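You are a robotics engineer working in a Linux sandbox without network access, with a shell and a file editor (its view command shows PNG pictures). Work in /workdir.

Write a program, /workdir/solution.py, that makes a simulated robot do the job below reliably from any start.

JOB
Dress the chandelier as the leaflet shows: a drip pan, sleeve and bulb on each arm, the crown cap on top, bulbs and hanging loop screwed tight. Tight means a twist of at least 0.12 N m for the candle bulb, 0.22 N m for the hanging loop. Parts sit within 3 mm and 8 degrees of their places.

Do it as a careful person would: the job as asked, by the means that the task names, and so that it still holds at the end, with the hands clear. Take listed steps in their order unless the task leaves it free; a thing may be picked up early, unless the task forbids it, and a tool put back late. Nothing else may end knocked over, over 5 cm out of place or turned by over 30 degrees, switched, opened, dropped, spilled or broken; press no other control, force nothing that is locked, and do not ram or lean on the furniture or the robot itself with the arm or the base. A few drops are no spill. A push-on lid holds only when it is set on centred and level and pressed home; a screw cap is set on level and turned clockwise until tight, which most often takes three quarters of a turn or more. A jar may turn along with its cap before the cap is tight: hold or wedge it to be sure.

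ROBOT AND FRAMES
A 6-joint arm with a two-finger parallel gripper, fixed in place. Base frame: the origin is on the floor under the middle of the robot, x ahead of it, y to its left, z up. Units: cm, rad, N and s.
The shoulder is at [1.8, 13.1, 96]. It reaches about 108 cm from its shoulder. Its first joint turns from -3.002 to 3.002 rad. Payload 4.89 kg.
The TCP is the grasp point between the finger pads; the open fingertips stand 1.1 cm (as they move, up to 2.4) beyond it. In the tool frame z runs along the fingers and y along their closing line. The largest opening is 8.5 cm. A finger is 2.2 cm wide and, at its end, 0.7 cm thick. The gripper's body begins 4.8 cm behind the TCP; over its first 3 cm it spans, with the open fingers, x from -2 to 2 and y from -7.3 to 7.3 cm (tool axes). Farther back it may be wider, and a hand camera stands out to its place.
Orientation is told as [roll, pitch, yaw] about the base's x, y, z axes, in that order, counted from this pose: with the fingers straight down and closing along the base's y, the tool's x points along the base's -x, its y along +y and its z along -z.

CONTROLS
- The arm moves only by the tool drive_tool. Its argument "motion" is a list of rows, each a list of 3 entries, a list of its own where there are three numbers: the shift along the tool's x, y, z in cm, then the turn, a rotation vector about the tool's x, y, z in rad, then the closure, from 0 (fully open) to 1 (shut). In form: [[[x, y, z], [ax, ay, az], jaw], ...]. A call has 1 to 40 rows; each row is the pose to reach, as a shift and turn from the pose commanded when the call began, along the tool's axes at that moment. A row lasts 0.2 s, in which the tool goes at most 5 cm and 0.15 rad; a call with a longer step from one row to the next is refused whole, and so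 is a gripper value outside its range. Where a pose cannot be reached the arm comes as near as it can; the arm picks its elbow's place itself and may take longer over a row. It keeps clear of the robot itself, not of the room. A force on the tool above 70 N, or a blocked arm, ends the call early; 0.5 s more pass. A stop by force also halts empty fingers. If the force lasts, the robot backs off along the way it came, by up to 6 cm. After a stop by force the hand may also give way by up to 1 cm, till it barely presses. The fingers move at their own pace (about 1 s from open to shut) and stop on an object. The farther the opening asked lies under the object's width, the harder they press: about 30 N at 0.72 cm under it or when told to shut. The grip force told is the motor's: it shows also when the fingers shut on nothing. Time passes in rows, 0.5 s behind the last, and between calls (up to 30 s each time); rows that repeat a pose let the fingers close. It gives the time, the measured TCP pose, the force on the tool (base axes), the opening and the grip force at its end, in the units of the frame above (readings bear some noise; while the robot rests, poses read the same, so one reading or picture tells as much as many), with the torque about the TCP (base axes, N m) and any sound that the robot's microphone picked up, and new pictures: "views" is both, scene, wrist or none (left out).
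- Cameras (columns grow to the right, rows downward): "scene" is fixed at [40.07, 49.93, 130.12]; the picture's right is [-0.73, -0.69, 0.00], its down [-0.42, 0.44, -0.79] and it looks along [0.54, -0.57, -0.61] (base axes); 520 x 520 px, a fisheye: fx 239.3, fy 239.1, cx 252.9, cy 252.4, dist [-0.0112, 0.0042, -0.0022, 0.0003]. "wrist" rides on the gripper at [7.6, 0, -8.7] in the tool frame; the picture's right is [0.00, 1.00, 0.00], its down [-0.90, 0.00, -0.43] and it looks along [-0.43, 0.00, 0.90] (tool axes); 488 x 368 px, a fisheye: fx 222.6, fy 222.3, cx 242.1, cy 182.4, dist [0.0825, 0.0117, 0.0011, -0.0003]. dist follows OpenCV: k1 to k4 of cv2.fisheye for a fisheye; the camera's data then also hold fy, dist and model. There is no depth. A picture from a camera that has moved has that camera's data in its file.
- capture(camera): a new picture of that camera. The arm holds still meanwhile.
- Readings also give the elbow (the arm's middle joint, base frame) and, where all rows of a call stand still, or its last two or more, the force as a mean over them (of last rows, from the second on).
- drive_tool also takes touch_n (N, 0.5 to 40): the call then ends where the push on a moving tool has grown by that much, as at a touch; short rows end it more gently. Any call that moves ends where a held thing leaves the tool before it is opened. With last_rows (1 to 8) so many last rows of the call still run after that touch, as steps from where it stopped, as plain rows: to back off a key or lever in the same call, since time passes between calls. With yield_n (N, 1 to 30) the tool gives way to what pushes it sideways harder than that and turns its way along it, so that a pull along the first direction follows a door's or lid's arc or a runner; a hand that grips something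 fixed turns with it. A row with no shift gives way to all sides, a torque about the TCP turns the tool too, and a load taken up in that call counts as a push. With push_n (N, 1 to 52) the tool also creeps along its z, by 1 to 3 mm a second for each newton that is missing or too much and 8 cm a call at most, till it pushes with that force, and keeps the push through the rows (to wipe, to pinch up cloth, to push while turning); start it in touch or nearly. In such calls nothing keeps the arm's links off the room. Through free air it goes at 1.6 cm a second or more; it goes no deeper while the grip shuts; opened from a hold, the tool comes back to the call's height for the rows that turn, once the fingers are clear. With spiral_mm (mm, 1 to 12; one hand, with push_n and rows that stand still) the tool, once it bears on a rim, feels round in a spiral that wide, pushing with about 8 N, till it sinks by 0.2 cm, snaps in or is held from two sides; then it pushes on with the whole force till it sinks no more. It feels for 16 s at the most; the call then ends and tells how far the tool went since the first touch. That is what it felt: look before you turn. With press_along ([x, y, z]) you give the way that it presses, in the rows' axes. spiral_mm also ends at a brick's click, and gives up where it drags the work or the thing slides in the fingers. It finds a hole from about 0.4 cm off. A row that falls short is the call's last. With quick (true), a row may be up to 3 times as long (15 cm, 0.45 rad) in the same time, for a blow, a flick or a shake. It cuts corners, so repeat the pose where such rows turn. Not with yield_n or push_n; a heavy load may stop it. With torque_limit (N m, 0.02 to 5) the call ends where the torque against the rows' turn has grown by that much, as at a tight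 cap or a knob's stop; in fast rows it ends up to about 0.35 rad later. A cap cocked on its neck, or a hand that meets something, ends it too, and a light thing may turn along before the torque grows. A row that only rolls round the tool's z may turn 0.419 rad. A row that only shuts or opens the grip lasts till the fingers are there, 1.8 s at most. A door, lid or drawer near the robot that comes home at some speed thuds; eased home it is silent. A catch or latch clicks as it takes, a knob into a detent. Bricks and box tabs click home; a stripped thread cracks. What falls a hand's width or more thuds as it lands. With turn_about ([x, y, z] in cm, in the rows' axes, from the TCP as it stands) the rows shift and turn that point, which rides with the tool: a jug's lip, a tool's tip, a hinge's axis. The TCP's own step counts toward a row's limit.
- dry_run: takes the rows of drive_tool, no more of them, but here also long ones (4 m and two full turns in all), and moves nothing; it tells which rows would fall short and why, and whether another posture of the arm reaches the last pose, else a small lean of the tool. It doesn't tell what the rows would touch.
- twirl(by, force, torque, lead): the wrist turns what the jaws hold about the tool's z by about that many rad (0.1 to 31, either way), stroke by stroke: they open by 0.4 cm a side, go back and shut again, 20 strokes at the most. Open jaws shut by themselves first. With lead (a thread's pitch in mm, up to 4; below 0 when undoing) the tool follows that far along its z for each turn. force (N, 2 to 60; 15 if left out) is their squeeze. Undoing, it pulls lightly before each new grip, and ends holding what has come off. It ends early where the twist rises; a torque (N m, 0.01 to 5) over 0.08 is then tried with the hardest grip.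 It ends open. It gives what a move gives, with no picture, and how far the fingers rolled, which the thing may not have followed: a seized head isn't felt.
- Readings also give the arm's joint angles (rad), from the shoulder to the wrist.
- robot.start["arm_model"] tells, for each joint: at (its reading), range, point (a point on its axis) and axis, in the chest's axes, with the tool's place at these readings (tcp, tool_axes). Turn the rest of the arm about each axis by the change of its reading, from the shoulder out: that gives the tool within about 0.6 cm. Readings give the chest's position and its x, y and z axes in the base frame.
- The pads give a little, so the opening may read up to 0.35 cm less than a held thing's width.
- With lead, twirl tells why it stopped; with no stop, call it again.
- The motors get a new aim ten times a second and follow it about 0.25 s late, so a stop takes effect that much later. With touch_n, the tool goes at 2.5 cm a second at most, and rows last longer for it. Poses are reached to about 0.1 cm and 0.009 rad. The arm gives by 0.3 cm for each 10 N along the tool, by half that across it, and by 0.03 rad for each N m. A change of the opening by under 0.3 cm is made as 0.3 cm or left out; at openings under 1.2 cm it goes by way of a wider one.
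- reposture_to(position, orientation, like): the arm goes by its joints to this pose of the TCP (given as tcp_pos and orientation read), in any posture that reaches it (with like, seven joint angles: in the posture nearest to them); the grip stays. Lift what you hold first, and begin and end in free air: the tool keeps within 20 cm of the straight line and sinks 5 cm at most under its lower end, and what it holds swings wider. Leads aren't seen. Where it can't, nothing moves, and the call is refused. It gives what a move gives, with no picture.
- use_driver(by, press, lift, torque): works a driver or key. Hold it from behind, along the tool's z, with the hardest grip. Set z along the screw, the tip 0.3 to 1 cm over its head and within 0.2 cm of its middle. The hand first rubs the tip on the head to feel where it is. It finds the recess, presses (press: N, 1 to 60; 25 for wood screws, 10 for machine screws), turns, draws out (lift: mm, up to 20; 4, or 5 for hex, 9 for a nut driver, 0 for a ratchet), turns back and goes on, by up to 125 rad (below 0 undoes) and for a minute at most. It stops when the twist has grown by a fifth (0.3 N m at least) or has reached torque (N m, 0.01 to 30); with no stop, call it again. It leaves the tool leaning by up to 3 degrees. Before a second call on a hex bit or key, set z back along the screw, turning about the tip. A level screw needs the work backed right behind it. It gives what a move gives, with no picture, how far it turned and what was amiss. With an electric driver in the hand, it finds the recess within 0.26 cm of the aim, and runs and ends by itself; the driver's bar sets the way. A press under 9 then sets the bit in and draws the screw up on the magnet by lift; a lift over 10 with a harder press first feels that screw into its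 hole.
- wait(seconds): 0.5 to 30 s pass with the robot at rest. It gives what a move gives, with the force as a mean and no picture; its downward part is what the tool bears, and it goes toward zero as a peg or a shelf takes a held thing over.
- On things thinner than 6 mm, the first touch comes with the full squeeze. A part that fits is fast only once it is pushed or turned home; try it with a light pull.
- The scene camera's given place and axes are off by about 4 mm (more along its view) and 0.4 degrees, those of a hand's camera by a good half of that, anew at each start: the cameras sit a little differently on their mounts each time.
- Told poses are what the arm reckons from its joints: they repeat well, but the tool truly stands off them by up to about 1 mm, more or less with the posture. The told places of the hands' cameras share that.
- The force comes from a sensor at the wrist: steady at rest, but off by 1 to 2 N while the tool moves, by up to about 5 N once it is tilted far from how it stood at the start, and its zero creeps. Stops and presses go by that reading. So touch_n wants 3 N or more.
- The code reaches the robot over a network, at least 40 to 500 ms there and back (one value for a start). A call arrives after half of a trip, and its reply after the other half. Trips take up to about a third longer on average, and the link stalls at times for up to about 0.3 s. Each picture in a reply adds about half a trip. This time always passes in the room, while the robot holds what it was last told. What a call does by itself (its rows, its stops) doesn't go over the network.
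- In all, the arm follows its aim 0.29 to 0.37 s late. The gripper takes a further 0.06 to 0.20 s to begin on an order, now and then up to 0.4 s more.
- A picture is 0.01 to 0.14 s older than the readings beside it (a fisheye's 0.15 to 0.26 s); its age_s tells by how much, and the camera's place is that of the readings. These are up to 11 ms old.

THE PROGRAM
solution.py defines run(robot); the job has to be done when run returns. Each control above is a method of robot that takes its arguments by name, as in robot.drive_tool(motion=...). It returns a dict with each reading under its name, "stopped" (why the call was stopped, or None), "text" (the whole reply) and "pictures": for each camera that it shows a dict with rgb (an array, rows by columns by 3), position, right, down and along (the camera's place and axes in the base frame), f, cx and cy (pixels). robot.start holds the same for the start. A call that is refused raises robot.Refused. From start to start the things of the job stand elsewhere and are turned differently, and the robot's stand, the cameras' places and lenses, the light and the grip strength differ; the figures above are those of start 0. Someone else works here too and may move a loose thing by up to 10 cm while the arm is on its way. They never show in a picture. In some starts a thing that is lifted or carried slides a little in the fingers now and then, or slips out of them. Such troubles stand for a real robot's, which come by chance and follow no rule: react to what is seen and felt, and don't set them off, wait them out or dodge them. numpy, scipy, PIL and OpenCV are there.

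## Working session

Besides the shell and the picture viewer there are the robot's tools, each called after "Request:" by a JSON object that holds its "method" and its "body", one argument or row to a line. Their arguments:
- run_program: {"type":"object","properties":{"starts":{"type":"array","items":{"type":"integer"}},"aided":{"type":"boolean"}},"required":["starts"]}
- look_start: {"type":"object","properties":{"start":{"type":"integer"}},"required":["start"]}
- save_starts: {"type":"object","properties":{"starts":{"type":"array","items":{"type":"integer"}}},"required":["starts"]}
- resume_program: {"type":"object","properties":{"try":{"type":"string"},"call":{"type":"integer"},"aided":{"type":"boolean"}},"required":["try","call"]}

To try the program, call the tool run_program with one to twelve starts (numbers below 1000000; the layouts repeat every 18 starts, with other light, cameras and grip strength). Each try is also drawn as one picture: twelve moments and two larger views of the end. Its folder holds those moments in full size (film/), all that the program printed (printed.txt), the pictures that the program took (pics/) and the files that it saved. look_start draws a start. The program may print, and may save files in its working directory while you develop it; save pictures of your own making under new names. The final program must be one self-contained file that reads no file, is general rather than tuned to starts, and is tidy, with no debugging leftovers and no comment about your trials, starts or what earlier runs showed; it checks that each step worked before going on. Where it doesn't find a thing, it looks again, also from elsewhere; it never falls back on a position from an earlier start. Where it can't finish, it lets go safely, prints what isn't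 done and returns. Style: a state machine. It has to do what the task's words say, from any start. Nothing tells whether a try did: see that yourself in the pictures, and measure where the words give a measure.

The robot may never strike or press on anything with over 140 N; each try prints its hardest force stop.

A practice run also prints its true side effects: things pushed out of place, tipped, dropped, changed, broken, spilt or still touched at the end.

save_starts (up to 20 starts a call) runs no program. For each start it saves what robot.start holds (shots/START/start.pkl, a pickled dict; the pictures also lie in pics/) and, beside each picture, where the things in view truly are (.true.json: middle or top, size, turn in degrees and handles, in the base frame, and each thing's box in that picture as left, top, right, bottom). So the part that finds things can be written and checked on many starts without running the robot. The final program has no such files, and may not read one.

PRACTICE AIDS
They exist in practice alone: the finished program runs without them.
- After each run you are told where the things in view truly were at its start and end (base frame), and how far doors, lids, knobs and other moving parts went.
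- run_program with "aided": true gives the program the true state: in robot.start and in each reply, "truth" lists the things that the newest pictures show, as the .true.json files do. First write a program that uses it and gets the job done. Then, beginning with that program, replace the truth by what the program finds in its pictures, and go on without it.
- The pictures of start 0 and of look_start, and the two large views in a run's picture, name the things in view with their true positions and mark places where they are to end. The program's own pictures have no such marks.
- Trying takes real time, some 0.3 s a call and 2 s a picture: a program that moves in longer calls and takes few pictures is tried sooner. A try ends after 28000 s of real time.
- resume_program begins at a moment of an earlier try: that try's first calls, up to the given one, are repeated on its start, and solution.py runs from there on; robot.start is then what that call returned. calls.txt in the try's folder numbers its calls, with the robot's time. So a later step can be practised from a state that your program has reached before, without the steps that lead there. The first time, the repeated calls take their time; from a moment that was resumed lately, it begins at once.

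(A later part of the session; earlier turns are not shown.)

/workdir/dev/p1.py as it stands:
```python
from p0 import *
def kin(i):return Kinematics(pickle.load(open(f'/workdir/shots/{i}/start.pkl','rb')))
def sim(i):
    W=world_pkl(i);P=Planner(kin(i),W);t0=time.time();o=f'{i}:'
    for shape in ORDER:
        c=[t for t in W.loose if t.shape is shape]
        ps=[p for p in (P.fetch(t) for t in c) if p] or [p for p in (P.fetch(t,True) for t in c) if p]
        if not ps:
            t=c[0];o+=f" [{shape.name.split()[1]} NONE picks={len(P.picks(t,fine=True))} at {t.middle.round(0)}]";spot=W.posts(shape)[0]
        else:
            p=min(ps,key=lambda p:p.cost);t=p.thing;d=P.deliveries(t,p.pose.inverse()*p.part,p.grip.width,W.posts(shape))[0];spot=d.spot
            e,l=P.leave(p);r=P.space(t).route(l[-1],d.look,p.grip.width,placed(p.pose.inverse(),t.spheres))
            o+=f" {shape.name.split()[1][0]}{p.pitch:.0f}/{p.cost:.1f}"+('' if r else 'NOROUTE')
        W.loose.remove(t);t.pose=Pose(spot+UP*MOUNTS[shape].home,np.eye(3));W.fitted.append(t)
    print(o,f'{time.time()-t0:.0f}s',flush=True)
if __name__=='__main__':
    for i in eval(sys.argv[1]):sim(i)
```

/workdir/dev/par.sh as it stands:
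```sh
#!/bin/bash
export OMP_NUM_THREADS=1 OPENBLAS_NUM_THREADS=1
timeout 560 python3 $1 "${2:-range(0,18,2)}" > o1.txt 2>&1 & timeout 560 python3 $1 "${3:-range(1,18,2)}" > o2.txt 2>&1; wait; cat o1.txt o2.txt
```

```bash
cd /workdir/dev; cat src/70_job.py; cat build.sh patch.py
```

```text
# ---------------------------------------------------------------- the job

class Job:
    """The state machine. Each state is a method that does one step, checks it, and returns the next state."""
    PATIENCE = 24       # fresh starts and mishaps without progress, after which the job is given up
    # Rings of survey views about the arm's first axis: radius, degrees between views, tilt and swivel of the hand.
    SWEEPS = [[(51, 22, -.1, 0), (75, 14, -.05, 0)], [(42, 25, -.1, .9), (62, 17, -.1, -.9), (78, 15, .05, .9)],
              [(48, 21, -.1, -1.5), (68, 15, 0, 1.5)]]

    def __init__(self, robot):
        self.robot, self.arm, self.world = robot, Arm(robot), World()
        self.kinematics = Kinematics(robot.start)
        self.planner = Planner(self.kinematics, self.world)
        self.home = self.arm.pose
        self.seat, self.blue = UPRIGHT, None        # the camera's error on the hand, and the table's colour
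        self.awkward = []                           # parts that cannot go straight onto the chandelier
        self.thing = self.pick = self.delivery = None
        self.venture = None                         # the pose that is to blame if the present step goes wrong
        self.held, self.aside = None, False         # the part's pose in the hand, and whether it goes back to the table
        self.towing = None                          # a part that the held sleeve is to move, and the sleeve's path
        self.arc, self.notch, self.turns = None, 0, 0.
        self.attempts = self.setbacks = 0

    def run(self):
        state = self.survey
        while state:
            try:
                state = state()
            except (Mishap, self.robot.Refused) as trouble:
                print(f'{state.__name__}: {trouble}')
                self.setbacks += 1
                state = None if state == self.finish else self.recover if self.setbacks < self.PATIENCE else self.finish
        for shape in ORDER[len(self.world.fitted):]:
            print(f'Not done: a {shape.name} is not on.')
        for thing in self.world.fitted:
            if thing.slack:
                print(f'Not done: a {thing.shape.name} is not tight.')

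    # ---- what the states share

    def look(self):
        view = View(self.robot.capture(camera='wrist')['pictures']['wrist'], self.blue, self.arm.pose, self.arm.opening)
        view.camera, self.blue = view.told * self.seat, view.blue
        return view

    def situation(self):
        """The space round the hand, its opening and its load."""
        if self.held:
            return self.planner.space(self.thing), self.arm.opening, placed(self.held, self.thing.shape.spheres)
        return self.planner.space(), self.arm.opening, None

    def withdraw(self, planned=None):
        """Leaves a tight place; by the way planned before, or else upward, if no better one is found."""
        space, opening, load = self.situation()
        if space.clearance(self.arm.aim, opening, load) < Space.FREE:
            way = space.way_out(self.arm.aim, opening, load) or planned or [self.arm.aim.moved(UP * 3)]
            if not self.arm.creep(way, .5, 15):
                raise Mishap(self.arm.stopped or 'the way out is blocked')

    def travel(self, goal):
        """Goes to a pose in the open; tells whether it got there."""
        space, opening, load = self.situation()
        self.arm.anchor()
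        legs = space.route(self.arm.aim, goal, opening, load)
        arrived = legs and all(self.arm.follow([leg.at(i) for i in range(len(leg.p) - 1, 0, -2)][::-1]) for leg in legs)
        if legs and self.arm.stopped:
            raise Mishap(self.arm.stopped)
        return bool(arrived)

    def sweep(self, rings):
        """Pictures from above, from all places on these rings that look onto the table."""
        origin, views = self.kinematics.origin * (1, 1, 0), []
        ground = np.stack(np.meshgrid(np.arange(-110, 130, 1.5), np.arange(-130, 130, 1.5), [TABLE]), -1)[:, :, 0]
        blue = np.zeros(ground.shape[:2], np.uint8)
        poses = [Pose(origin + radius * heading(a) + UP * 109, hand_axes(a + swivel, tilt))
                 for radius, step, tilt, swivel in rings for a in np.radians(np.arange(-130 // step * step, 131, step))]
        seen = [View(picture) for picture in self.robot.start['pictures'].values()]
        while True:
            for view in seen:
                blue |= View.sample(view.share('table') * view.free, view.pixels(ground)) > .7
            hull = cv2.convexHull(np.float32(ground[largest_patch(blue, 3)][:, :2]))
            wanted = [i for i, a in enumerate(poses) if cv2.pointPolygonTest(hull, a.p[:2].tolist(), True) > -9]
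            if not wanted:
                return views
            pose = poses.pop(min(wanted, key=lambda i: np.linalg.norm(poses[i].p - self.arm.pose.p)))
            seen = [self.look()] if self.travel(pose) else []
            views += seen

    def circle(self, target, swivels, tilt, places):
        """Pictures of a point from several sides, with the point at one of these places in the tool frame."""
        views = []
        for R in hand_axes(self.kinematics.outward(target) + np.radians(swivels), tilt):
            if any(self.travel(Pose(target - R @ place, R)) for place in places):
                views.append(self.look())
        return views

    def sight_part(self):
        """Measures the part on the table in a new picture; if nothing of it shows there, it is struck off."""
        found = self.world.measure_nearby(self.thing, self.look())
        if found.seen > .5 and found.match < .15:
            self.world.loose.remove(self.thing)
            raise Mishap(f'the {self.thing.shape.name} is no longer where it was')
        return found

    def has_grip(self, width):
        return self.arm.squeeze > 6 and abs(self.arm.opening - width) < .75

    def let_go(self):
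        self.held = None
        self.arm.jaws(self.pick.grip.width + 1.6)
        self.withdraw()

    def swing(self, notch):
        """Moves the open fingers along their arc round the part."""
        notches = np.linspace(self.notch, notch, 2 + abs(notch - self.notch) // 2).round().astype(int)
        if not self.arm.follow([self.arc.at(i).moved(self.thing.pose.p) for i in notches]):
            raise Mishap(f'the hand cannot get round the {self.thing.shape.name}')
        self.notch = notch

    # ---- the states

    def survey(self):
        """Finds the chandelier, the furnishings and all loose parts."""
        world, views = self.world, []
        self.arm.jaws(OPEN)
        for count, rings in enumerate(self.SWEEPS):
            views += self.sweep(rings)
            if not world.chandelier:
                if not views or not world.find_chandelier(views):
                    continue
                views += self.circle(world.chandelier.pose.p + 14 * UP, (-150, -80, 80, 150), -.1, [(-15, 0, 20), (-11, 0, 20), (-7, 0, 21)])
                found, self.seat = calibrate(world.chandelier.pose, views)
                world.chandelier.pose = found.pose
            elif count == 1:
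                views += self.circle(world.chandelier.pose.p, (-150, -90, -30, 30, 90, 150), .1, [(-16, 0, 26), (-14, 0, 33), (-8, 0, 36)])
            world.find_furnishings(views)
            if world.find_parts(views, leaning=count > 0):
                break
        if not world.chandelier:
            raise Mishap('the chandelier is not in sight')
        self.awkward = [t for t in world.loose if not self.planner.outlook(t).fetch(t)]
        return self.choose

    def choose(self):
        """Picks the next part of the leaflet's order, or a part that has to be set aside first."""
        world, planner = self.world, self.planner
        self.thing, self.setbacks = next((t for t in world.fitted if t.slack), None), self.setbacks + 1
        if self.setbacks > self.PATIENCE or len(world.fitted) == len(ORDER) and not self.thing:
            return self.finish
        if self.thing:
            return self.check
        shape = ORDER[len(world.fitted)]
        due = sorted((t for t in world.loose if t.shape is shape), key=lambda t: (world.failures(t), t not in self.awkward))
        urgent = [t for t in due if t in self.awkward]
        trapped = [t for t in world.loose if t in self.awkward and t not in due]

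        def blockers(things):
            return (other for t in things for other in planner.blockers(t))
        tactics = [(2 * trapped, 'aside'), (blockers(trapped), 'aside'), (trapped, 'tow'),
                   (urgent, 'fit'), (urgent, 'aside'), (blockers(urgent), 'aside'), (urgent, 'tow'),
                   (due, 'fit'), (due, 'aside'), (blockers(due), 'aside'), (due, 'tow')]
        for thing, tactic in ((t, tactic) for things, tactic in tactics for t in things):
            self.aside = tactic != 'fit'
            self.pick, path = planner.tow(thing) if tactic == 'tow' else (planner.fetch(thing, self.aside), None)
            if self.pick:
                self.thing, self.towing = self.pick.thing, (thing, path) if tactic == 'tow' else None
                return self.approach
        raise Mishap(f'no {shape.name} is within reach')

    def approach(self):
        """Goes over the part, measures it again, and puts the open fingers round it."""
        thing, pick = self.thing, self.pick
        way, self.venture = [pick.pose] + pick.empty, pick.pose
        self.arm.jaws(pick.opening)
        if not self.travel(way[-1]):
            raise Mishap(f'no way leads to the {thing.shape.name}')
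        found = self.sight_part()
        if found.seen > .25:
            if found.match < (.4 if thing.studied else .62):
                return self.study
            shift, thing.pose = found.pose * thing.pose.inverse(), found.pose
            if np.dot(pick.pose.gap(shift * pick.pose), (1, 3)) > .6:
                return self.choose
            self.pick, way = pick._replace(part=shift * pick.part, pose=shift * pick.pose), [shift * pose for pose in way]
        self.arm.anchor()
        if not self.arm.creep(way[::-1]) and self.arm.pose.gap(way[0])[0] > .25:
            raise Mishap(f'the fingers touched something on the way to the {thing.shape.name}')
        return self.grip

    def study(self):
        """Looks from several sides at a part that does not show as expected: it may lean on something."""
        thing, world = self.thing, self.world
        views = [self.look()] + self.circle(thing.middle, (-130, -45, 45, 130), .3, [(2, 0, 10), (0, 0, 16), (-2, 0, 26)])
        masks = [world.sight(view, thing.spheres, thing) for view in views]
        found = max((measure(thing.shape, thing.pose, views, masks) for measure in (world.measure, world.measure_leaning)),
                    key=lambda f: f.match)
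        if found.match < .3:
            world.loose.remove(thing)
        if found.match < .45 or thing.studied:
            raise Mishap(f'the {thing.shape.name} cannot be made out')
        thing.pose, thing.studied = found.pose, True
        return self.choose

    def grip(self):
        """Centres the fingers by a last picture, closes them, and lifts."""
        thing, pick, arm = self.thing, self.pick, self.arm
        found = self.sight_part()
        shift = found.pose * thing.pose.inverse() if found.match > .5 and found.seen > .25 else UPRIGHT
        pose, part, thing.pose = shift * pick.pose, shift * pick.part, shift * thing.pose
        if np.dot(pose.gap(pick.pose), (1, 3)) > 1:
            self.withdraw(pick.empty)
            return self.choose
        if pose.gap(arm.pose)[0] > .08:
            arm.anchor()
            arm.creep([pose], .1)
        for harder in (0, .35):
            arm.jaws(pick.grip.width - .45 - harder)
            if arm.squeeze > 10:
                break
        if not self.has_grip(pick.grip.width):
            raise Mishap(f'the fingers missed the {thing.shape.name}')
        held = arm.pose.inverse() * part
        centre = (held * pick.grip.frame).p
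        if pick.grip.firm:
            held = held.turned(shortest_turn(held.R[:, 2], unit(held.R[:, 2] * (1, 0, 1))), centre)
        self.held, self.attempts = held.moved(np.array([0, -pick.grip.aside - centre[1], 0])), 0
        thing.pose = part
        try:
            self.withdraw(pick.laden)
        except Mishap:
            if self.has_grip(pick.grip.width):
                arm.creep([pose], .3)
            self.let_go()
            raise
        return self.tow if self.towing else self.carry

    def tow(self):
        """Moves a part that is out of reach to a better place, with the end of the held sleeve."""
        (far, points), arm = self.towing, self.arm
        self.held = arm.pose.inverse() * fit_in_hand(SLEEVE, arm.pose * self.held, self.look(), .12).pose
        way = self.planner.pull(far, points, self.thing, self.held)
        if not way or not self.travel(way[0]) or not self.has_grip(self.pick.grip.width):
            raise Mishap(f'the sleeve did not get to the {far.shape.name}')
        arm.anchor()
        if not arm.creep(way, touch=7):
            raise Mishap('the sleeve caught on something')
        far.pose = far.pose.moved(points[-2] - points[0])
        self.withdraw()
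        return self.carry

    def carry(self):
        """Brings the part over its post, or over a free place on the table."""
        thing, width = self.thing, self.pick.grip.width
        ends = (self.planner.set_downs if self.aside else self.planner.deliveries)(thing, self.held, width)
        self.venture = None
        self.delivery = next((end for end in ends[:12] if self.travel(end.look)), None)
        if not self.delivery:
            raise Mishap(f'there is no way with the {thing.shape.name}')
        if not self.has_grip(width):
            raise Mishap(f'the {thing.shape.name} has slipped out')
        self.venture = self.delivery.release
        return self.set_down if self.aside else self.align

    def set_down(self):
        thing, arm = self.thing, self.arm
        if arm.creep([self.delivery.hover], touch=6):
            arm.creep([self.delivery.release.moved(UP * -.3)], .1, 5)
        thing.pose = arm.pose * self.held
        thing.pose = thing.pose.moved(UP * (TABLE - thing.lowest))
        self.let_go()
        if thing.leaning or self.towing:
            return self.survey
        found = self.sight_part()
        if found.match < .45:
            raise Mishap(f'the {thing.shape.name} is not where it was laid')
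        thing.pose, self.awkward = found.pose, [t for t in self.awkward if t is not thing]
        return self.choose

    def align(self):
        """Measures the part in the hand and its post in one picture, and brings the one over the other."""
        thing, arm, mount = self.thing, self.arm, MOUNTS[self.thing.shape]
        view = self.look()
        drop = (self.delivery.release * self.held).p[2] - TABLE
        found = fit_in_hand(thing.shape, arm.pose * self.held, view, .05 if self.attempts else .12)
        slid, self.held = found.pose.gap(arm.pose * self.held), arm.pose.inverse() * found.pose
        if np.dot(slid, (1, 5)) > .8 and self.attempts < 3:
            self.attempts += 1
            return self.carry
        post = UPRIGHT.moved(self.delivery.spot)
        mask = self.world.sight(view, placed(post, mount.post.spheres), thing) & view.clear_of(placed(found.pose, thing.shape.spheres))
        seen = fit(mount.post, post, [view], [mask], (.08, .08, .03, 1e-4, 1e-4, 1e-4), spans=(3, 2, 1.5, 1, 1))
        spot = (seen.pose.p if seen.match > .4 and seen.seen > .2 else post.p) * (1, 1, 0) + UP * TABLE
        upright = Pose(spot, shortest_turn(found.pose.R[:, 2], UP) @ found.pose.R) * self.held.inverse()
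        self.delivery = self.delivery._replace(hover=upright.moved(UP * (mount.entry + .4)), release=upright.moved(UP * drop))
        arm.anchor()
        if not arm.follow([self.delivery.hover.moved(UP * .6)], 1.5):
            raise Mishap(arm.stopped or 'the arm fell short')
        return self.insert

    def insert(self):
        """Lowers the part onto its post; where it lands on something, the wrist feels round for the way in."""
        thing, arm, mount, delivery = self.thing, self.arm, MOUNTS[self.thing.shape], self.delivery
        end = delivery.release.moved(UP * (.1 if thing.shape in (PAN, SLEEVE) else -.5))
        mouth = delivery.hover.moved(-UP * min(2., delivery.hover.p[2] - end.p[2]))

        def excess():
            """How far the part is still too high, if it is still held."""
            return (arm.pose * self.held).p[2] - TABLE - mount.caught if self.has_grip(self.pick.grip.width) else 0.
        for goal, step, touch in ((delivery.hover, .3, 6), (mouth, .12, 6), (end, .3, 7)):
            arm.anchor()
            if not arm.creep([goal], step, touch):
                break
        confined = (thing.shape is LOOP or excess() > 0) and arm.feel()
        if excess() > .3 * confined and arm.creep([arm.aim.moved(UP * (delivery.look.p - arm.aim.p)), delivery.look], .5, 12):
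            self.attempts += 1
            if self.attempts > 3:
                raise Mishap(f'the {thing.shape.name} does not go on')
            return self.align
        self.world.loose.remove(thing)
        self.world.fitted.append(thing)
        thing.pose = Pose(delivery.spot + UP * mount.rest, (delivery.release * self.held).R)
        self.let_go()
        return self.check

    def check(self):
        """Looks whether the part sits where it belongs, from more sides if one picture leaves a doubt."""
        thing, world, views = self.thing, self.world, [self.look()]
        for swivels in ((), (-60, 0, 60), (-120, 120, 180)):
            views += self.circle(thing.middle, swivels, .45, [(4, 0, 10), (3, 0, 15), (2, 0, 20)]) if swivels else []
            found = world.measure_on_post(thing, views, TABLE + MOUNTS[thing.shape].entry + .3)
            if found.match > .5 and found.seen > .3 and np.dot(found.pose.gap(thing.pose), (1, .5)) < .45:
                self.venture, self.setbacks = None, self.setbacks * thing.slack
                return self.embrace if thing.slack else self.choose
        if thing.shape in THREADS and not thing.slack:
            thing.slack = True
            raise Mishap(f'the {thing.shape.name} is not home')
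        world.fitted.remove(thing)
        world.loose.append(thing)
        if thing.shape in TOPPLES:
            thing.pose = thing.pose * upside_down(.4 if thing.shape is PAN else 1.5)
            flipped = world.measure_on_post(thing, views)
            found = flipped if flipped.match > found.match - .05 else found
        thing.pose = found.pose
        raise Mishap(f'the {thing.shape.name} does not sit on its post')

    def embrace(self):
        """Puts the open fingers round a bulb or the loop, and finds its axis by pictures from two sides."""
        thing, arm, thread = self.thing, self.arm, THREADS[self.thing.shape]
        self.arc, self.turns, space = self.planner.arc(thing), 0., self.planner.space()
        arm.jaws(thread.clearing)
        for self.notch in range(0, len(self.arc.p) if self.arc else 0, NOTCHES // 12):
            pose = self.arc.at(self.notch).moved(thing.pose.p)
            way = space.way_out(pose, thread.clearing)
            if way and self.travel(way[-1]):
                break
        else:
            raise Mishap(f'the hand cannot get round the {thing.shape.name}')
        arm.anchor()
        if not arm.creep(way[::-1] + [pose]):
            raise Mishap(f'the fingers touched the {thing.shape.name} too soon')
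        views = []
        for notch in (min(NOTCHES // 4, len(self.arc.p) - 1), 0):
            self.swing(notch)
            views.append(self.look())
        found = self.world.measure_on_post(thing, views)
        if found.match > .35:
            thing.pose = Pose(np.append(found.pose.p[:2], thing.pose.p[2]), axes(UP, found.pose.R[:, 0]))
        arm.anchor()
        return self.stroke

    def stroke(self):
        """Grips the part and turns it clockwise, to the arc's end or until the wrist feels the twist that it needs."""
        thing, arm, arc = self.thing, self.arm, self.arc
        thread, mount = THREADS[thing.shape], MOUNTS[thing.shape]
        by_faces = abs(arc.R[:NOTCHES // 2 + 1, :, 1] @ thing.pose.R[:, 0]).argmin()
        self.swing(by_faces if thing.shape is LOOP else 0)
        idle, twist, bias = arm.twist(thing.pose.p, 2), 0., arm.force
        arm.jaws(thread.holding)
        if not self.has_grip(thread.width):
            raise Mishap(f'the fingers missed the {thing.shape.name}')
        while self.notch < len(arc.p) - 1 and twist < thread.twist:
            # A push from the side shows that the true axis lies that way.
            push = (arm.force - bias) * (1, 1, 0)
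            thing.pose = thing.pose.moved(.015 * (push - np.clip(push, -2.5, 2.5)))
            gently = twist > .35 * thread.twist or arm.stopped
            steps = np.arange(min(2 if gently else 38, len(arc.p) - self.notch))
            poses = [arc.at(self.notch + i).moved(thing.pose.p - UP * thread.lead * i / NOTCHES) for i in steps]
            if not arm.follow(poses[1:], **({} if gently else {'torque_limit': .4 * thread.twist})) and gently:
                raise Mishap(f'the hand cannot turn the {thing.shape.name}')
            done = np.argmin([pose.gap(arm.aim)[1] for pose in poses])
            self.notch, self.turns = self.notch + done, self.turns + done / NOTCHES
            thing.pose = Pose(thing.pose.p - UP * thread.lead * done / NOTCHES, turn(-UP * 2 * np.pi * done / NOTCHES) @ thing.pose.R)
            twist = abs(arm.twist(thing.pose.p) - idle)
        loaded = arm.twist(thing.pose.p, 4 if twist > .5 * thread.twist else 1)
        arm.jaws(thread.clearing)
        thing.pose.p[2] = max(thing.pose.p[2], TABLE + mount.home)
        if twist > .5 * thread.twist and abs(loaded - arm.twist(thing.pose.p, 4)) > .85 * thread.twist:
            thing.pose.p[2], thing.slack = TABLE + mount.home, False
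            self.withdraw()
            return self.check
        if self.turns > (mount.rest - mount.home) / thread.lead + 4:
            raise Mishap(f'the {thing.shape.name} does not get tight')
        return self.stroke

    def recover(self):
        """Puts down what is still held and gets clear, before looking at everything again."""
        if self.venture:
            self.world.failed.append(self.venture)
        self.venture = None
        if self.held and self.has_grip(self.pick.grip.width):
            self.aside = True
            self.withdraw()
            return self.carry
        self.held = None
        if self.arm.squeeze > 3:
            self.arm.jaws(self.arm.opening + 1.2)
        self.withdraw()
        return self.survey

    def finish(self):
        """Lowers what is still held until it rests on something, and takes the hand clear of the work."""
        if self.arm.squeeze > 3:
            if self.held:
                below = self.arm.aim.moved(-UP * np.arange(0, 80, .5)[:, None])
                barred = self.planner.space(self.thing).clearance(below, self.arm.opening) < Space.TIGHT
                self.arm.creep([below.at(max(barred.argmax() - 1, 0))], .5, 7)
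            self.held = None
            self.arm.jaws(self.arm.opening + 1.6)
        self.withdraw()
        self.travel(self.home)


def run(robot):
    Job(robot).run()
#!/bin/bash
cd /workdir/dev
python3 - "$@" <<'P'
import glob,sys
s='\n\n\n'.join(open(f).read().strip('\n') for f in sorted(glob.glob('src/*.py')))+'\n'
if len(sys.argv)>1:s+=open('patch.py').read()+f'PATIENCE = {sys.argv[1]}\n'
open('../solution.py','w').write(s);compile(s,'s','exec');print(s.count('\n'),'lines')
P


# ================= development only
import pickle, sys, time, traceback
np.set_printoptions(precision=2, suppress=True, linewidth=250)
_log = open('log.txt', 'w'); _rec = []; _S = dict(pic=0, call=0, state='', truth=None, clock=0, job=None)
def L(*a): print(*a, file=_log, flush=True)
class _Robot:
    def __init__(s, r): s.r, s.start, s.Refused = r, r.start, r.Refused
    def __getattr__(s, n):
        def f(**k):
            rep = getattr(s.r, n)(**k); _S['call'] += 1; _S['rep'] = rep
            if rep.get('truth'): _S['truth'] = rep['truth']
            if 'clock' in rep: _S['clock'] = rep['clock']
            if 'leant' in rep.get('text', ''): L('   LEANT', rep['text'][rep['text'].index('leant') - 14:][:70].replace(chr(10), ' '), rep['joint angles'])
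            if rep.get('sound'): L('   SOUND', rep['sound'])
            if n == 'capture': _S['pic'] += 1; _S['picture'] = rep['pictures']['wrist']
            return rep
        return f
def _truth(name, p):
    c = [t for t in _S['truth'] or [] if t['name'] == name]
    if not c: return ''
    t = min(c, key=lambda t: np.linalg.norm(t['centre'] - p)); return f"T{t['centre']} {t['yaw']} {t['tilt']} d={t['centre'] - p}"
_MID = {'drip pan': .8, 'candle sleeve': 3.55, 'candle bulb': 4.85, 'crown cap': .75, 'hanging loop': 3.}
_send = Arm.send
def send(self, poses, **k):
    ok = _send(self, poses, **k)
    L(f"   #{_S['call']} n{len(poses)}", *[a[:6] for a in k if a != 'press_along'], self.pose.p, 'e', self.pose.p - poses[-1].p, (1000 * turn_of(self.pose.R @ poses[-1].R.T)).round().astype(int), 'F', self.force, 'T', self.torque, 'w', self.opening, self.squeeze, (self.stopped or '').replace('stopped in ','')[:50])
    return ok
Arm.send = send
def _logged(name, function, get):
    def f(*a, **k):
        r = function(*a, **k); shape, pose = get(*a); m = UP * _MID.get(shape.name, 0)
        L(f"   {name} pic{_S['pic']} {shape.name} match {r.match:.2f} seen {r.seen:.2f} at", r.pose.apply(m), 'moved', r.pose.p - pose.p, np.degrees(turn_of(r.pose.R @ pose.R.T)).round(1), _truth(shape.name, r.pose.apply(m)))
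        if _rec: _rec[-1]['fits'].append((shape.name, tuple(pose), tuple(r.pose)))
        return r
    return f
fit_in_hand = _logged('hand', fit_in_hand, lambda s, p, *a: (s, p))
World.measure_nearby = _logged('near', World.measure_nearby, lambda w, t, *a: (t.shape, t.pose))
World.measure_on_post = _logged('post', World.measure_on_post, lambda w, t, *a: (t.shape, t.pose))
_look = Job.look
def look(self):
    v = _look(self); p = dict(_S['picture']); p['rgb'] = cv2.imencode('.png', p['rgb'])[1]
    _rec.append(dict(pic=p, state=_S['state'], tool=tuple(self.arm.pose), w=self.arm.opening, seat=tuple(self.seat), blue=v.blue, fits=[], truth=_S['truth'], call=_S['call'],
                     table=self.world.table and (tuple(self.world.table), self.world.half), held=self.held and tuple(self.held), things=[(t.shape.name, tuple(t.pose)) for t in self.world.things()]))
    return v
Job.look = look
def _wrap(n):
    state = getattr(Job, n)
    def step(self):
        _S['state'] = n; t = time.process_time()
        L(f"== {n} call {_S['call']} clock {_S['clock']}", self.thing.shape.name if self.thing else '', f'fitted {len(self.world.fitted)}', f'turns {self.turns:.2f} arc {len(self.arc.p)} tilt {np.degrees(np.arccos(min(1, -self.arc.R[0, 2, 2]))):.0f}' if n == 'stroke' else '')
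        if n == 'approach': p = self.pick; L(f'   pick aside={self.aside} cost {p.cost:.1f} h {p.grip.frame.p[2]} w {p.grip.width} pitch {p.pitch:.0f} open {p.opening:.1f} at', p.thing.middle)
        try: r = state(self)
        except Exception as e:
            L('!! MISHAP', n, repr(e)); _S['mis'] = _S.get('mis', 0) + 1
            if _S['mis'] >= PATIENCE: self.setbacks = 99
            raise
        if n == 'survey':
            L('   seat', self.seat.p, 1000 * turn_of(self.seat.R), 'chandelier', self.world.chandelier.pose.p, 'loose', len(self.world.loose), 'pics', _S['pic'], 'awkward', [(t.shape.name, t.middle) for t in self.awkward])
        if n == 'study': t_ = self.thing; L('   studied', t_.pose.apply(UP * _MID[t_.shape.name]), np.degrees(np.arccos(t_.pose.R[2, 2])).round(), _truth(t_.shape.name, t_.middle))
        if n == 'stroke' and not self.thing.slack: L(f'   TIGHT turns {self.turns:.2f}')
        if time.process_time() - t > 3: L(f'   cpu {time.process_time() - t:.0f}')
        return r
    step.__name__ = n; setattr(Job, n, step)
for _n in 'survey choose approach study grip tow carry set_down align insert check embrace stroke recover finish'.split(): _wrap(_n)
def run(robot):
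    try: Job(_Robot(robot)).run()
    except Exception: L(traceback.format_exc()); print(traceback.format_exc()[-600:])
    pickle.dump(_rec, open('rec.pkl', 'wb'))
```

```bash
cd /workdir/dev; cat patch4.py; for s in 58 54; do grep -n -B22 -A1 "TOWED crown" ../runs/029_start$s/log.txt | cut -c1-230; done
```

```text
_rng = np.random.default_rng(int(time.time() * 1e6) % 99991)
_S['todo'] = [BULB, CAP, LOOP, BULB, PAN]
_shoves = Planner.shoves
Planner.shoves = lambda self, t: (p for p in _shoves(self, t) if len(p) >= 14)
def choose(self):
    if _S.get('last'):
        n, goal, was = _S.pop('last'); t = min((t for t in self.world.loose if t.shape.name == n), key=lambda t: np.linalg.norm(t.middle - goal))
        L('TOWED', n, 'from', was, 'meant', goal, 'is', t.middle, 'off', np.linalg.norm(t.middle - goal).round(1))
    while _S['todo']:
        shape = _S['todo'].pop(0); c = [t for t in self.world.loose if t.shape is shape]; t = c[_rng.integers(len(c))]
        _rng.shuffle(HOOKS); self.pick, path = self.planner.tow(t)
        if self.pick:
            self.aside, self.thing, self.towing = True, self.pick.thing, (t, path); _S['last'] = (shape.name, t.middle + path[-2] - path[0], t.middle)
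            L('PLAN', shape.name, 'hook', self.pick.pitch, 'along', abs(unit(path[-1] - path[0]) @ t.pose.R[:, 2]).round(2))
            return self.approach
    return self.finish
Job.choose = choose
55-   #62 n3 [ 34.49 -70.38  81.94] e [ 0.02 -0.06 -0.01] [-9 -3  1] F [0.2 0.3 0. ] T [-0.06  0.03 -0.02] w 4.08 0.1 
56-   #63 n15 touch_ [ 30.47 -66.99  84.81] e [ 0.02 -0.01 -0.09] [-10  -2   0] F [ 0.6  0.5 -0.2] T [-0.11  0.02 -0.09] w 4.08 0.0 
57-== survey call 63 clock 220.4 candle sleeve fitted 0 
58-   #64 n3 [ 30.47 -67.    84.82] e [ 0.02 -0.02 -0.08] [-10  -2   0] F [ 0.4  0.1 -0.1] T [-0.06  0.03 -0.02] w 8.51 0.2 
59-   #65 n14 [ 30.45 -66.99  98.83] e [-0.02  0.01  0.01] [0 0 0] F [ 0.4  0.3 -0.9] T [-0.13 -0.04 -0.05] w 8.51 0.1 
60-   #66 n39 [ 31.87 -75.97 100.94] e [-0.02  0.04  0.01] [-2 -1  3] F [-0.1  0.4 -0.2] T [-0.06  0.    0.  ] w 8.51 0.1 
61-   #67 n27 [ 31.63 -70.51 109.03] e [-0.02 -0.    0.03] [ 0 -2  1] F [ 0.  -0.8 -0.1] T [0.12 0.01 0.  ] w 8.51 0.1 
62-   #69 n9 [ 13.8  -74.6  109.06] e [-0.04  0.02  0.06] [ 2 -2  0] F [ 0.1 -0.2 -0.5] T [0.05 0.02 0.  ] w 8.51 0.1 
63-   #71 n39 [  7.96 -52.28 109.26] e [ 0.08  0.01 -0.07] [-3  7 -3] F [-0.3  0.1  0.3] T [-0.03 -0.04  0.01] w 8.51 0.0 
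64-   #72 n3 [  7.84 -51.01 108.95] e [ 0.06 -0.01 -0.05] [-6  3  4] F [ 0.  -0.3 -0.1] T [ 0.04 -0.01  0.01] w 8.51 0.0 
65-   #74 n13 [ 26.78 -46.7  108.99] e [ 0.04 -0.08 -0.01] [ 1  5 -5] F [-0.3  0.   0.6] T [-0.02 -0.03 -0.01] w 8.51 0.1 
66-   #76 n13 [ 42.68 -35.39 109.06] e [-0.01  0.07  0.06] [ 6 -1 -4] F [-0.3 -0.3  0.2] T [ 0.03 -0.06 -0.01] w 8.51 0.1 
67-   #78 n13 [ 53.19 -19.19 108.99] e [-0.1  -0.06 -0.01] [0 0 3] F [-0.5 -0.7  0.2] T [ 0.1  -0.1  -0.01] w 8.51 0.2 
68-   #80 n13 [ 56.98   0.05 108.88] e [-0.02  0.08 -0.12] [-3  1  2] F [-0.4 -0.8  0.4] T [ 0.14 -0.07 -0.01] w 8.51 0.0 
69-   #82 n40 [ 80.96  -0.07 109.13] e [-0.04 -0.04  0.13] [ 3 -1  2] F [-0.3 -0.4  0.4] T [ 0.06 -0.04  0.  ] w 8.51 0.1 
70-   #84 n9 [ 78.75 -18.23 109.07] e [-0.02 -0.06  0.07] [ 2  0 -4] F [-0.2  0.3  0. ] T [-0.05 -0.01  0.  ] w 8.51 0.1 
71-   #86 n9 [ 72.22 -35.26 109.01] e [-0.   -0.02  0.01] [-7 -3  0] F [ 0.5  0.2 -0.1] T [-0.03  0.07 -0.01] w 8.51 0.1 
72-   #88 n9 [ 61.76 -50.13 109.03] e [0.02 0.08 0.03] [5 0 1] F [-0.3  0.   0.1] T [ 0.01 -0.02 -0.01] w 8.51 0.1 
73-   #90 n9 [ 47.95 -62.26 109.04] e [ 0.01 -0.05  0.04] [-7 -1 -1] F [ 0.1 -0.4  0.5] T [0.06 0.02 0.  ] w 8.51 0.1 
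74-   #92 n38 [ 78.66  18.15 109.24] e [-0.11  0.04  0.24] [3 0 4] F [-0.4 -0.7  0.3] T [ 0.1  -0.07 -0.02] w 8.51 0.0 
75-   seat [-0.01 -0.04  0.01] [-1.48  0.55  6.45] chandelier [ 61.12 -32.87  74.  ] loose 14 pics 33 awkward [('candle bulb', array([ 42.16, -36.72,  75.73])), ('hanging loop', array([ 54.42, -42.53,  74.99]))]
76-   cpu 14
77:TOWED crown cap from [ 60.09 -61.55  74.62] meant [ 54.09 -71.94  74.62] is [ 59.12 -63.63  74.62] off 9.7
78-PLAN hanging loop hook 60.0 along 0.87
112-   #121 n3 [ 55.09 -42.46  85.83] e [-0.03  0.06  0.08] [-2  2 -1] F [1.5 2.  1.8] T [-0.03  0.32 -0.34] w 8.53 0.0 
113-   #122 n16 [ 55.17 -42.5   99.84] e [ 0.08 -0.04  0.01] [0 1 1] F [2.6 3.1 1.5] T [-0.1   0.34 -0.51] w 8.53 0.0 
114-   #123 n39 [ 62.92 -55.    98.67] e [ 0.02 -0.02 -0.04] [6 0 2] F [1.1 0.8 0.4] T [-0.09  0.15 -0.12] w 8.53 0.0 
115-   #124 n39 [ 62.89 -51.93 106.58] e [ 0.09 -0.04  0.02] [3 2 0] F [-0.1 -0.7 -0.4] T [ 0.11 -0.05 -0.01] w 8.53 0.0 
116-   #125 n8 [ 61.8  -50.24 108.99] e [ 0.07 -0.05 -0.01] [-2  3 -2] F [-0.3 -1.2 -0.4] T [ 0.15 -0.05 -0.03] w 8.53 0.0 
117-   #127 n9 [ 72.15 -35.15 109.05] e [-0.06  0.07  0.05] [0 1 6] F [-0.2 -1.2 -0.5] T [ 0.16 -0.04 -0.01] w 8.53 0.0 
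118-   #129 n9 [ 78.79 -18.15 109.03] e [0.03 0.   0.03] [2 0 0] F [-0.4 -1.5 -0.6] T [ 0.2  -0.08 -0.01] w 8.53 0.1 
119-   #131 n9 [ 81.    -0.07 109.01] e [ 0.01 -0.06  0.01] [-2 -3 -2] F [ 0.  -0.7 -1. ] T [ 0.08 -0.05  0.01] w 8.53 0.1 
120-   #133 n9 [ 78.72  18.15 108.99] e [-0.04  0.02 -0.01] [2 0 0] F [-0.9 -0.7 -0.9] T [ 0.07 -0.15  0.  ] w 8.53 0.1 
121-   #135 n9 [ 72.2   35.21 109.02] e [-0.01  0.01  0.02] [-5 -1 -5] F [-0.2 -1.  -0.4] T [ 0.12 -0.06 -0.01] w 8.53 0.1 
122-   #137 n9 [ 61.62  50.12 109.02] e [-0.11 -0.05  0.02] [-1  1  9] F [ 0.5 -0.3 -0.3] T [ 0.04  0.04 -0.03] w 8.53 0.0 
123-   #139 n9 [ 48.03  62.19 109.07] e [0.1  0.02 0.07] [ 1 -1 -7] F [ 0.1 -0.6 -0.3] T [ 0.09 -0.01  0.  ] w 8.53 0.0 
124-   #141 n39 [ 44.51  38.73 109.77] e [ 0.15 -0.01 -0.06] [ 7 -2  9] F [ 0.5 -0.9 -0.1] T [ 0.12  0.05 -0.01] w 8.53 0.1 
125-   #142 n7 [ 42.75  35.41 108.91] e [ 0.07 -0.01 -0.09] [ 6 -3 10] F [ 0.5 -0.5 -0.9] T [0.07 0.07 0.  ] w 8.53 0.1 
126-   #144 n13 [ 53.26  19.06 109.  ] e [-0.02 -0.03  0.  ] [-4  9 -4] F [-0.5 -0.3 -0.9] T [ 0.02 -0.07 -0.01] w 8.53 0.0 
127-   #146 n13 [ 56.94  -0.07 108.97] e [-0.05 -0.06 -0.03] [ 0 -6 -4] F [ 0.3 -0.5 -0.7] T [ 0.05  0.03 -0.02] w 8.53 0.1 
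128-   #148 n13 [ 53.32 -19.1  109.  ] e [ 0.04  0.01 -0.  ] [ 0 -4  4] F [-0.5 -0.7 -1. ] T [ 0.11 -0.08 -0.02] w 8.53 0.0 
129-   #150 n13 [ 42.72 -35.4  109.01] e [0.04 0.04 0.01] [4 1 2] F [-0.1 -1.1 -0.1] T [ 0.15 -0.02 -0.01] w 8.53 0.0 
130-   #152 n39 [ 47.79 -61.62 109.17] e [-0.13 -0.03  0.01] [-2  3 -4] F [-0.5 -0.8  0. ] T [ 0.09 -0.08 -0.02] w 8.53 0.0 
131-   #153 n2 [ 47.77 -62.21 108.98] e [-0.16 -0.02 -0.02] [-1  5 -5] F [ 0.1 -0.4  0.2] T [ 0.04 -0.01  0.  ] w 8.53 0.0 
132-   seat [-0.03  0.    0.2 ] [-1.24  2.57  1.8 ] chandelier [71.68  4.98 74.  ] loose 14 pics 52 awkward [('candle bulb', array([ 51.87, -18.11,  75.73])), ('candle bulb', array([87.77,  2.39, 75.73])), ('candle bulb', array([7
133-   cpu 14
134:TOWED crown cap from [ 58.   -41.56  74.62] meant [ 66.48 -33.08  74.62] is [ 60.8  -38.58  74.62] off 7.9
135-PLAN hanging loop hook -40.0 along 0.08
```

```bash
cd /workdir/dev; cp -r src src_029; awk 'length>120{c++} END{print c}' src/*.py; awk 'length>130{c++} END{print c}' src/*.py; awk 'length>120{print FILENAME":"FNR": "$0}' src/*.py | cut -c5-; python3 -m pyflakes --version; cat ed.py p4.py par.sh
```

```text
72
19
30_shapes.py:84:                np.vstack([beads((0, 0, 9.4, .95), (0, 0, SOCKET_TOP - .9, .95)), hoop(.6, SOCKET_TOP - .3, .35, 8)]), [])
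30_shapes.py:85: STUD = Shape('stud', [('brass', lathe((.47, 23.3), (.47, STUD_TOP)))], beads((0, 0, 23.5, .5), (0, 0, STUD_TOP - .4, .5)), [])
30_shapes.py:89: ARM = [(2.4, 6), (3.4, 7), (4.65, 7.3), (5.7, 6.55), (8.2, 4), (9.5, 3), (11, 2.6), (12.5, 3.05), (13.4, 4.2), (14, 6.3), (14, 8)]
30_shapes.py:95: CHANDELIER = Shape('chandelier', SOCKETS.pieces + STUD.pieces + [('dark', DIAGONAL.apply(corners((-6, -6, 0), (6, 6, .6))))],
30_shapes.py:96:                    np.vstack([SOCKETS.spheres, STUD.spheres, fourfold(BRANCH), STEM, placed(DIAGONAL, slab(12, 12, .85, .6))]),
30_shapes.py:124:          CAP: [Grip(station(.7), 4.7, 0, 0, 30, True), Grip(station(.9), 4.7, 30, 30, 55), Grip(station(.3, np.pi), 4.7, 48, 0, 55)],
40_view.py:18:     """Outline points, their normals in pixels per cm, the offsets and strengths of their edges, and the share in sight."""
40_view.py:29:         self.told = Pose(np.array(picture['position'], float), axes(picture['along'], np.array(picture['right'], float)))
40_view.py:61:         odds = {name: np.exp(-((self.light - a) / b) ** 2 / 2 - ((self.tint - c) / d) ** 2 / 2) for name, (a, b, c, d) in COLOURS.items()}
40_view.py:70:         return local[..., :2] * (angle * np.polyval(self.lens, angle * angle) / off)[..., None] * self.focal + self.centre
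40_view.py:80:         for centre, size in zip(np.rint(self.pixels(spheres[:, :3])).astype(int).tolist(), np.rint(sizes).astype(int).tolist()):
40_view.py:93:             place = np.interp(np.arange(0, reach[-1], max(2 / self.focal[0], reach[-1] / 160)), reach, np.arange(len(reach)))
40_view.py:141:         found = [view.edges(shape, pose, mask, span, contrast) for view, mask in zip(views, masks or [v.free for v in views])]
40_view.py:153:         change, match = settle(found, slopes, span, (1, 1, 1e-4, 1e-6, 1e-6, .1, .1, .1, .2, .0015, .0015, .0015), change)
40_view.py:169:     snug = fit(shape, pose, [view], None, (.12, .1, .15, .02, .025, .02), tool.R, (8, 6, 4, 3, 2, 1.5, 1, 1), ANY_CONTRAST)
40_view.py:182:         self.grid = np.stack(np.meshgrid(*(np.arange(a, b, cell) for a, b in zip(low[:2], high[:2])), [0.]), -1)[:, :, 0]
40_view.py:203:             turned = cv2.warpAffine(gap, cv2.getRotationMatrix2D((n, n), -math.degrees(yaw), 1), gap.shape, borderValue=9)
40_view.py:211:         return [Pose(p + UP * TABLE, turn(UP * yaws[i])) * rest for p, i in zip(self.grid[peaks][order], which[peaks][order])]
50_world.py:34:     return pose.turned(turn(UP * np.pi), pose.apply(UP * (shape.spheres[:, 2].max() + .4) / 2 + UP * .3 * (shape is BULB)))
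50_world.py:43:     """The largest connected patch among the marked cells, without what is thinner than grain; all cells if there is none."""
50_world.py:44:     count, labels, stats, _ = cv2.connectedComponentsWithStats(cv2.morphologyEx(np.uint8(cells), cv2.MORPH_OPEN, np.ones((grain, grain))))
50_world.py:76:         spheres = np.vstack([t.spheres[t.spheres[:, 2] > TABLE + .6] if t is self.chandelier else t.spheres for t in things])
50_world.py:82:         nearer = np.linalg.norm(spheres[:, :3] - view.camera.p, axis=1) < np.linalg.norm(target[:, :3] - view.camera.p, axis=1).mean()
50_world.py:99:         fits = [fit(CHANDELIER, pose, views) for pose in plan.search(SOCKETS, UPRIGHT, 13, np.radians(np.arange(0, 90, 2)), .3, 4)]
50_world.py:110:         middle, size, angle = cv2.minAreaRect(np.float32(plan.grid[largest_patch(plan.layer(TABLE, 'table') > .4, 5)][:, :2]))
50_world.py:115:             found, shape = max(((fit(s, pose, views, masks, spans=(6, 4, 3, 2, 1, 1)), s) for s in (BLOCK, BOARD)), key=lambda f: f[0].match)
50_world.py:133:             fits.append(fit(shape, pose * shape.rests[1], views, masks, spread, spans=(8, 6) + spans, contrast=contrast))
50_world.py:160:         return max([found] + [f for f in fits if touching(placed(f.pose, shape.spheres), others) > -.8], key=lambda f: f.match)
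50_world.py:168:             found = [fit(shape, pose, views, masks, (.08, .08, .2, .02, .02, .2 if shape is LOOP else 1e-4), contrast=contrast)
50_world.py:174:         """Looks for all parts that are not yet on the chandelier, also for leaning ones if so told; tells whether it found them.
50_world.py:186:             for pose in plan.search(shape, shape.rests[rest], z, yaws, floor, 24 if z > 3 else 12, lambda p: self.on_table(p, -1)):
50_world.py:197:                 candidates = [(s, self.measure(s, f.pose, views, masks)) for s, f in candidates if s in wanted and f.match > .15]
55_plan.py:4:     """How far the arm, the hand and its load (spheres in the tool frame) stay clear of everything; and ways through it."""
55_plan.py:37:             clear.append(2 * (np.linalg.norm(hand[:, -40:, None] - arm[:, None, Kinematics.NEAR_HAND], axis=3).min((1, 2)) - 5))
55_plan.py:49:         """Poses that lead in straight legs from a tight place into the open, without coming closer to anything; or None."""
55_plan.py:53:             load = np.column_stack([load[:, :3], np.minimum(load[:, 3], self.to_things(pose.apply(load[:, :3]), 1.8) - .04)])
55_plan.py:55:         poses = pose.moved(lift + steps[:, None] * unit(np.array([back, back + UP, UP] if load is None else [UP, back + UP, back]))[:, None])
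55_plan.py:66:         """Climbs toward more room by small random steps, keeping the best paths, and straightens the first to get out."""
55_plan.py:76:             score = clear + np.minimum(worst[parent], clear) + .1 * away + .03 * poses.p[:, 2] + chance.normal(0, .05, 250)
55_plan.py:90:                 self.clearance(Pose.stack([path[i].blend(path[k], (n - i) / (k - i)) for n in range(i, k)]), opening, load)
55_plan.py:129:             return list(itertools.islice((path for path in itertools.compress(paths, reached) if passable(*path[-2:])), 8))
55_plan.py:164:         cost = np.interp(clearance, (-.1, Space.TIGHT, .8), (7.8, 2.4, 0)) + 4 * np.maximum(.2 - slack, 0) + .6 * (1 + rise) ** 2
55_plan.py:166:             cost += 2 * ((np.linalg.norm(poses.p - failed.p, axis=-1) < 3) & ((poses.R * failed.R).sum((-1, -2)) > 2.75))
55_plan.py:171:         """Tool poses and their costs for rows of azimuth, pitch, roll, offset across the pads and depth in the fingers."""
55_plan.py:179:         poses = Pose(frame.p, R) * Pose(np.column_stack([-across, 0 * x + grip.aside, bite - fingertip(grip.width)]), np.eye(3))
55_plan.py:180:         cost = 2 * abs(pitch - grip.best) / grip.most + 4 * abs(y) + abs(roll) / max(.7 * grip.skew, 1) + 1.5 * abs(offset) + 1.2 - bite
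55_plan.py:191:         parts = [thing.pose] + [reversed_pose(SLEEVE, thing.pose)] * bool(thing.shape is SLEEVE and thing.pose.R[2, 2] < .7)
55_plan.py:202:                 best = ways[np.sort(np.unique(ways[:, :2] // (15, 45), axis=0, return_index=True)[1])[:int(3 + 57 * spread)]]
55_plan.py:203:                 scatter = chance.normal(size=(900 // len(best), *best.shape)) * (10, 10, .6 * grip.skew, .5, .5) * spread
55_plan.py:212:         """The pick with its ways out, and dearer where the part brushes along something; None if it cannot get to the goal."""
55_plan.py:232:             release = np.array([self.strain(poses.at(i), clear[i:].min(0)) + .2 * i for i in range(3 if thing.shape is PAN else 1)])
55_plan.py:237:             found += [Delivery(cost[i], spot, looks.at((look[:, i].argmin(), i)), poses.at((-1, i)), poses.at((release[:, i].argmin(), i)))
55_plan.py:253:         part, body = Thing(thing.shape, tool * held), tool.apply(np.vstack([corners(*box) for box in hand_boxes(OPEN)[-5:]]))
55_plan.py:258:         bad = np.maximum(12 - room, 0) / 2 + np.maximum(abs(reach - 64) - 10, 0) / 8 + np.linalg.norm(spots - thing.middle, axis=1) / 60
55_plan.py:261:             parts = Pose.stack([part.pose.moved(spots[i] - foot).turned(turn(UP * a), spots[i]) for a in np.arange(18) * np.pi / 9])
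55_plan.py:268:             found += [Delivery(cost[k], spots[i], *(poses.at(k).moved(UP * z) for z in (6, 1, 0))) for k in np.flatnonzero(np.isfinite(cost))]
55_plan.py:284:                         np.dot(pick.pose.gap(pose), (.3, 1)) < .15 or abs(pick.pitch - pitch) < 5 for pose, pitch in alike):
55_plan.py:287:                 ends = self.set_downs(thing, held, pick.grip.width) if aside else self.deliveries(thing, held, pick.grip.width)
55_plan.py:317:             way, steps, moved = unit(shift), np.arange(round(np.linalg.norm(shift)) + 2), Thing(thing.shape, thing.pose.moved(shift))
55_plan.py:347:         """For a part that is out of reach: the pick of a sleeve to move it with, if there is one, and the path of its end."""
55_plan.py:358:         """The best clockwise arc for turning a part on its post, as tool poses a notch apart, placed about zero; or None."""
60_arm.py:31:             self.aim = min([self.aim] + along([self.aim] + poses, .05, .005), key=lambda a: np.dot(a.gap(self.pose), (1, 10)))
70_job.py:131:                 views += self.circle(world.chandelier.pose.p + 14 * UP, (-150, -80, 80, 150), -.1, [(-15, 0, 20), (-11, 0, 20), (-7, 0, 21)])
70_job.py:135:                 views += self.circle(world.chandelier.pose.p, (-150, -90, -30, 30, 90, 150), .1, [(-16, 0, 26), (-14, 0, 33), (-8, 0, 36)])
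70_job.py:153:         due = sorted((t for t in world.loose if t.shape is shape), key=lambda t: (world.failures(t), t not in self.awkward))
70_job.py:184:             self.pick, way = pick._replace(part=shift * pick.part, pose=shift * pick.pose), [shift * pose for pose in way]
70_job.py:193:         views = [self.look()] + self.circle(thing.middle, (-130, -45, 45, 130), .3, [(2, 0, 10), (0, 0, 16), (-2, 0, 26)])
70_job.py:195:         found = max((measure(thing.shape, thing.pose, views, masks) for measure in (world.measure, world.measure_leaning)),
70_job.py:290:         mask = self.world.sight(view, placed(post, mount.post.spheres), thing) & view.clear_of(placed(found.pose, thing.shape.spheres))
70_job.py:294:         self.delivery = self.delivery._replace(hover=upright.moved(UP * (mount.entry + .4)), release=upright.moved(UP * drop))
70_job.py:314:         if excess() > .3 * confined and arm.creep([arm.aim.moved(UP * (delivery.look.p - arm.aim.p)), delivery.look], .5, 12):
70_job.py:392:             thing.pose = Pose(thing.pose.p - UP * thread.lead * done / NOTCHES, turn(-UP * 2 * np.pi * done / NOTCHES) @ thing.pose.R)
def sub(f,a,b,all=False):
    f='/workdir/dev/'+f;s=open(f).read();assert a in s,(f,a[:80]);assert all or s.count(a)==1,(f,'many',a[:80]);open(f,'w').write(s.replace(a,b))
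def between(f,a,b,new):
    f='/workdir/dev/'+f;s=open(f).read();i=s.index(a);j=s.index(b,i+1) if b else len(s);open(f,'w').write(s[:i]+new+s[j:])
from p1 import *
for i in eval(sys.argv[1]):
    W=world_pkl(i);P=Planner(kin(i),W);t0=time.time();o=f'{i}:'
    for t in sorted(W.loose,key=lambda t:ORDER.index(t.shape)):
        O=P.outlook(t);p=O.fetch(t);n=t.shape.name.split()[1][0]
        if p:o+=f" {n}{p.pitch:.0f}/{p.cost:.1f}";continue
        f=lambda p:f"{p.grip.frame.p[2]},{p.pitch:.0f}/{p.cost:.1f}" if p else 'NONE'
        o+=f" [{n}{t.middle[:2].round()} now {f(P.fetch(t,True))} later {f(O.fetch(t,True))}]"
    print(o,f'{time.time()-t0:.0f}s',flush=True)
#!/bin/bash
export OMP_NUM_THREADS=1 OPENBLAS_NUM_THREADS=1
timeout 560 python3 $1 "${2:-range(0,18,2)}" > o1.txt 2>&1 & timeout 560 python3 $1 "${3:-range(1,18,2)}" > o2.txt 2>&1; wait; cat o1.txt o2.txt
python3.13: No module named pyflakes
```

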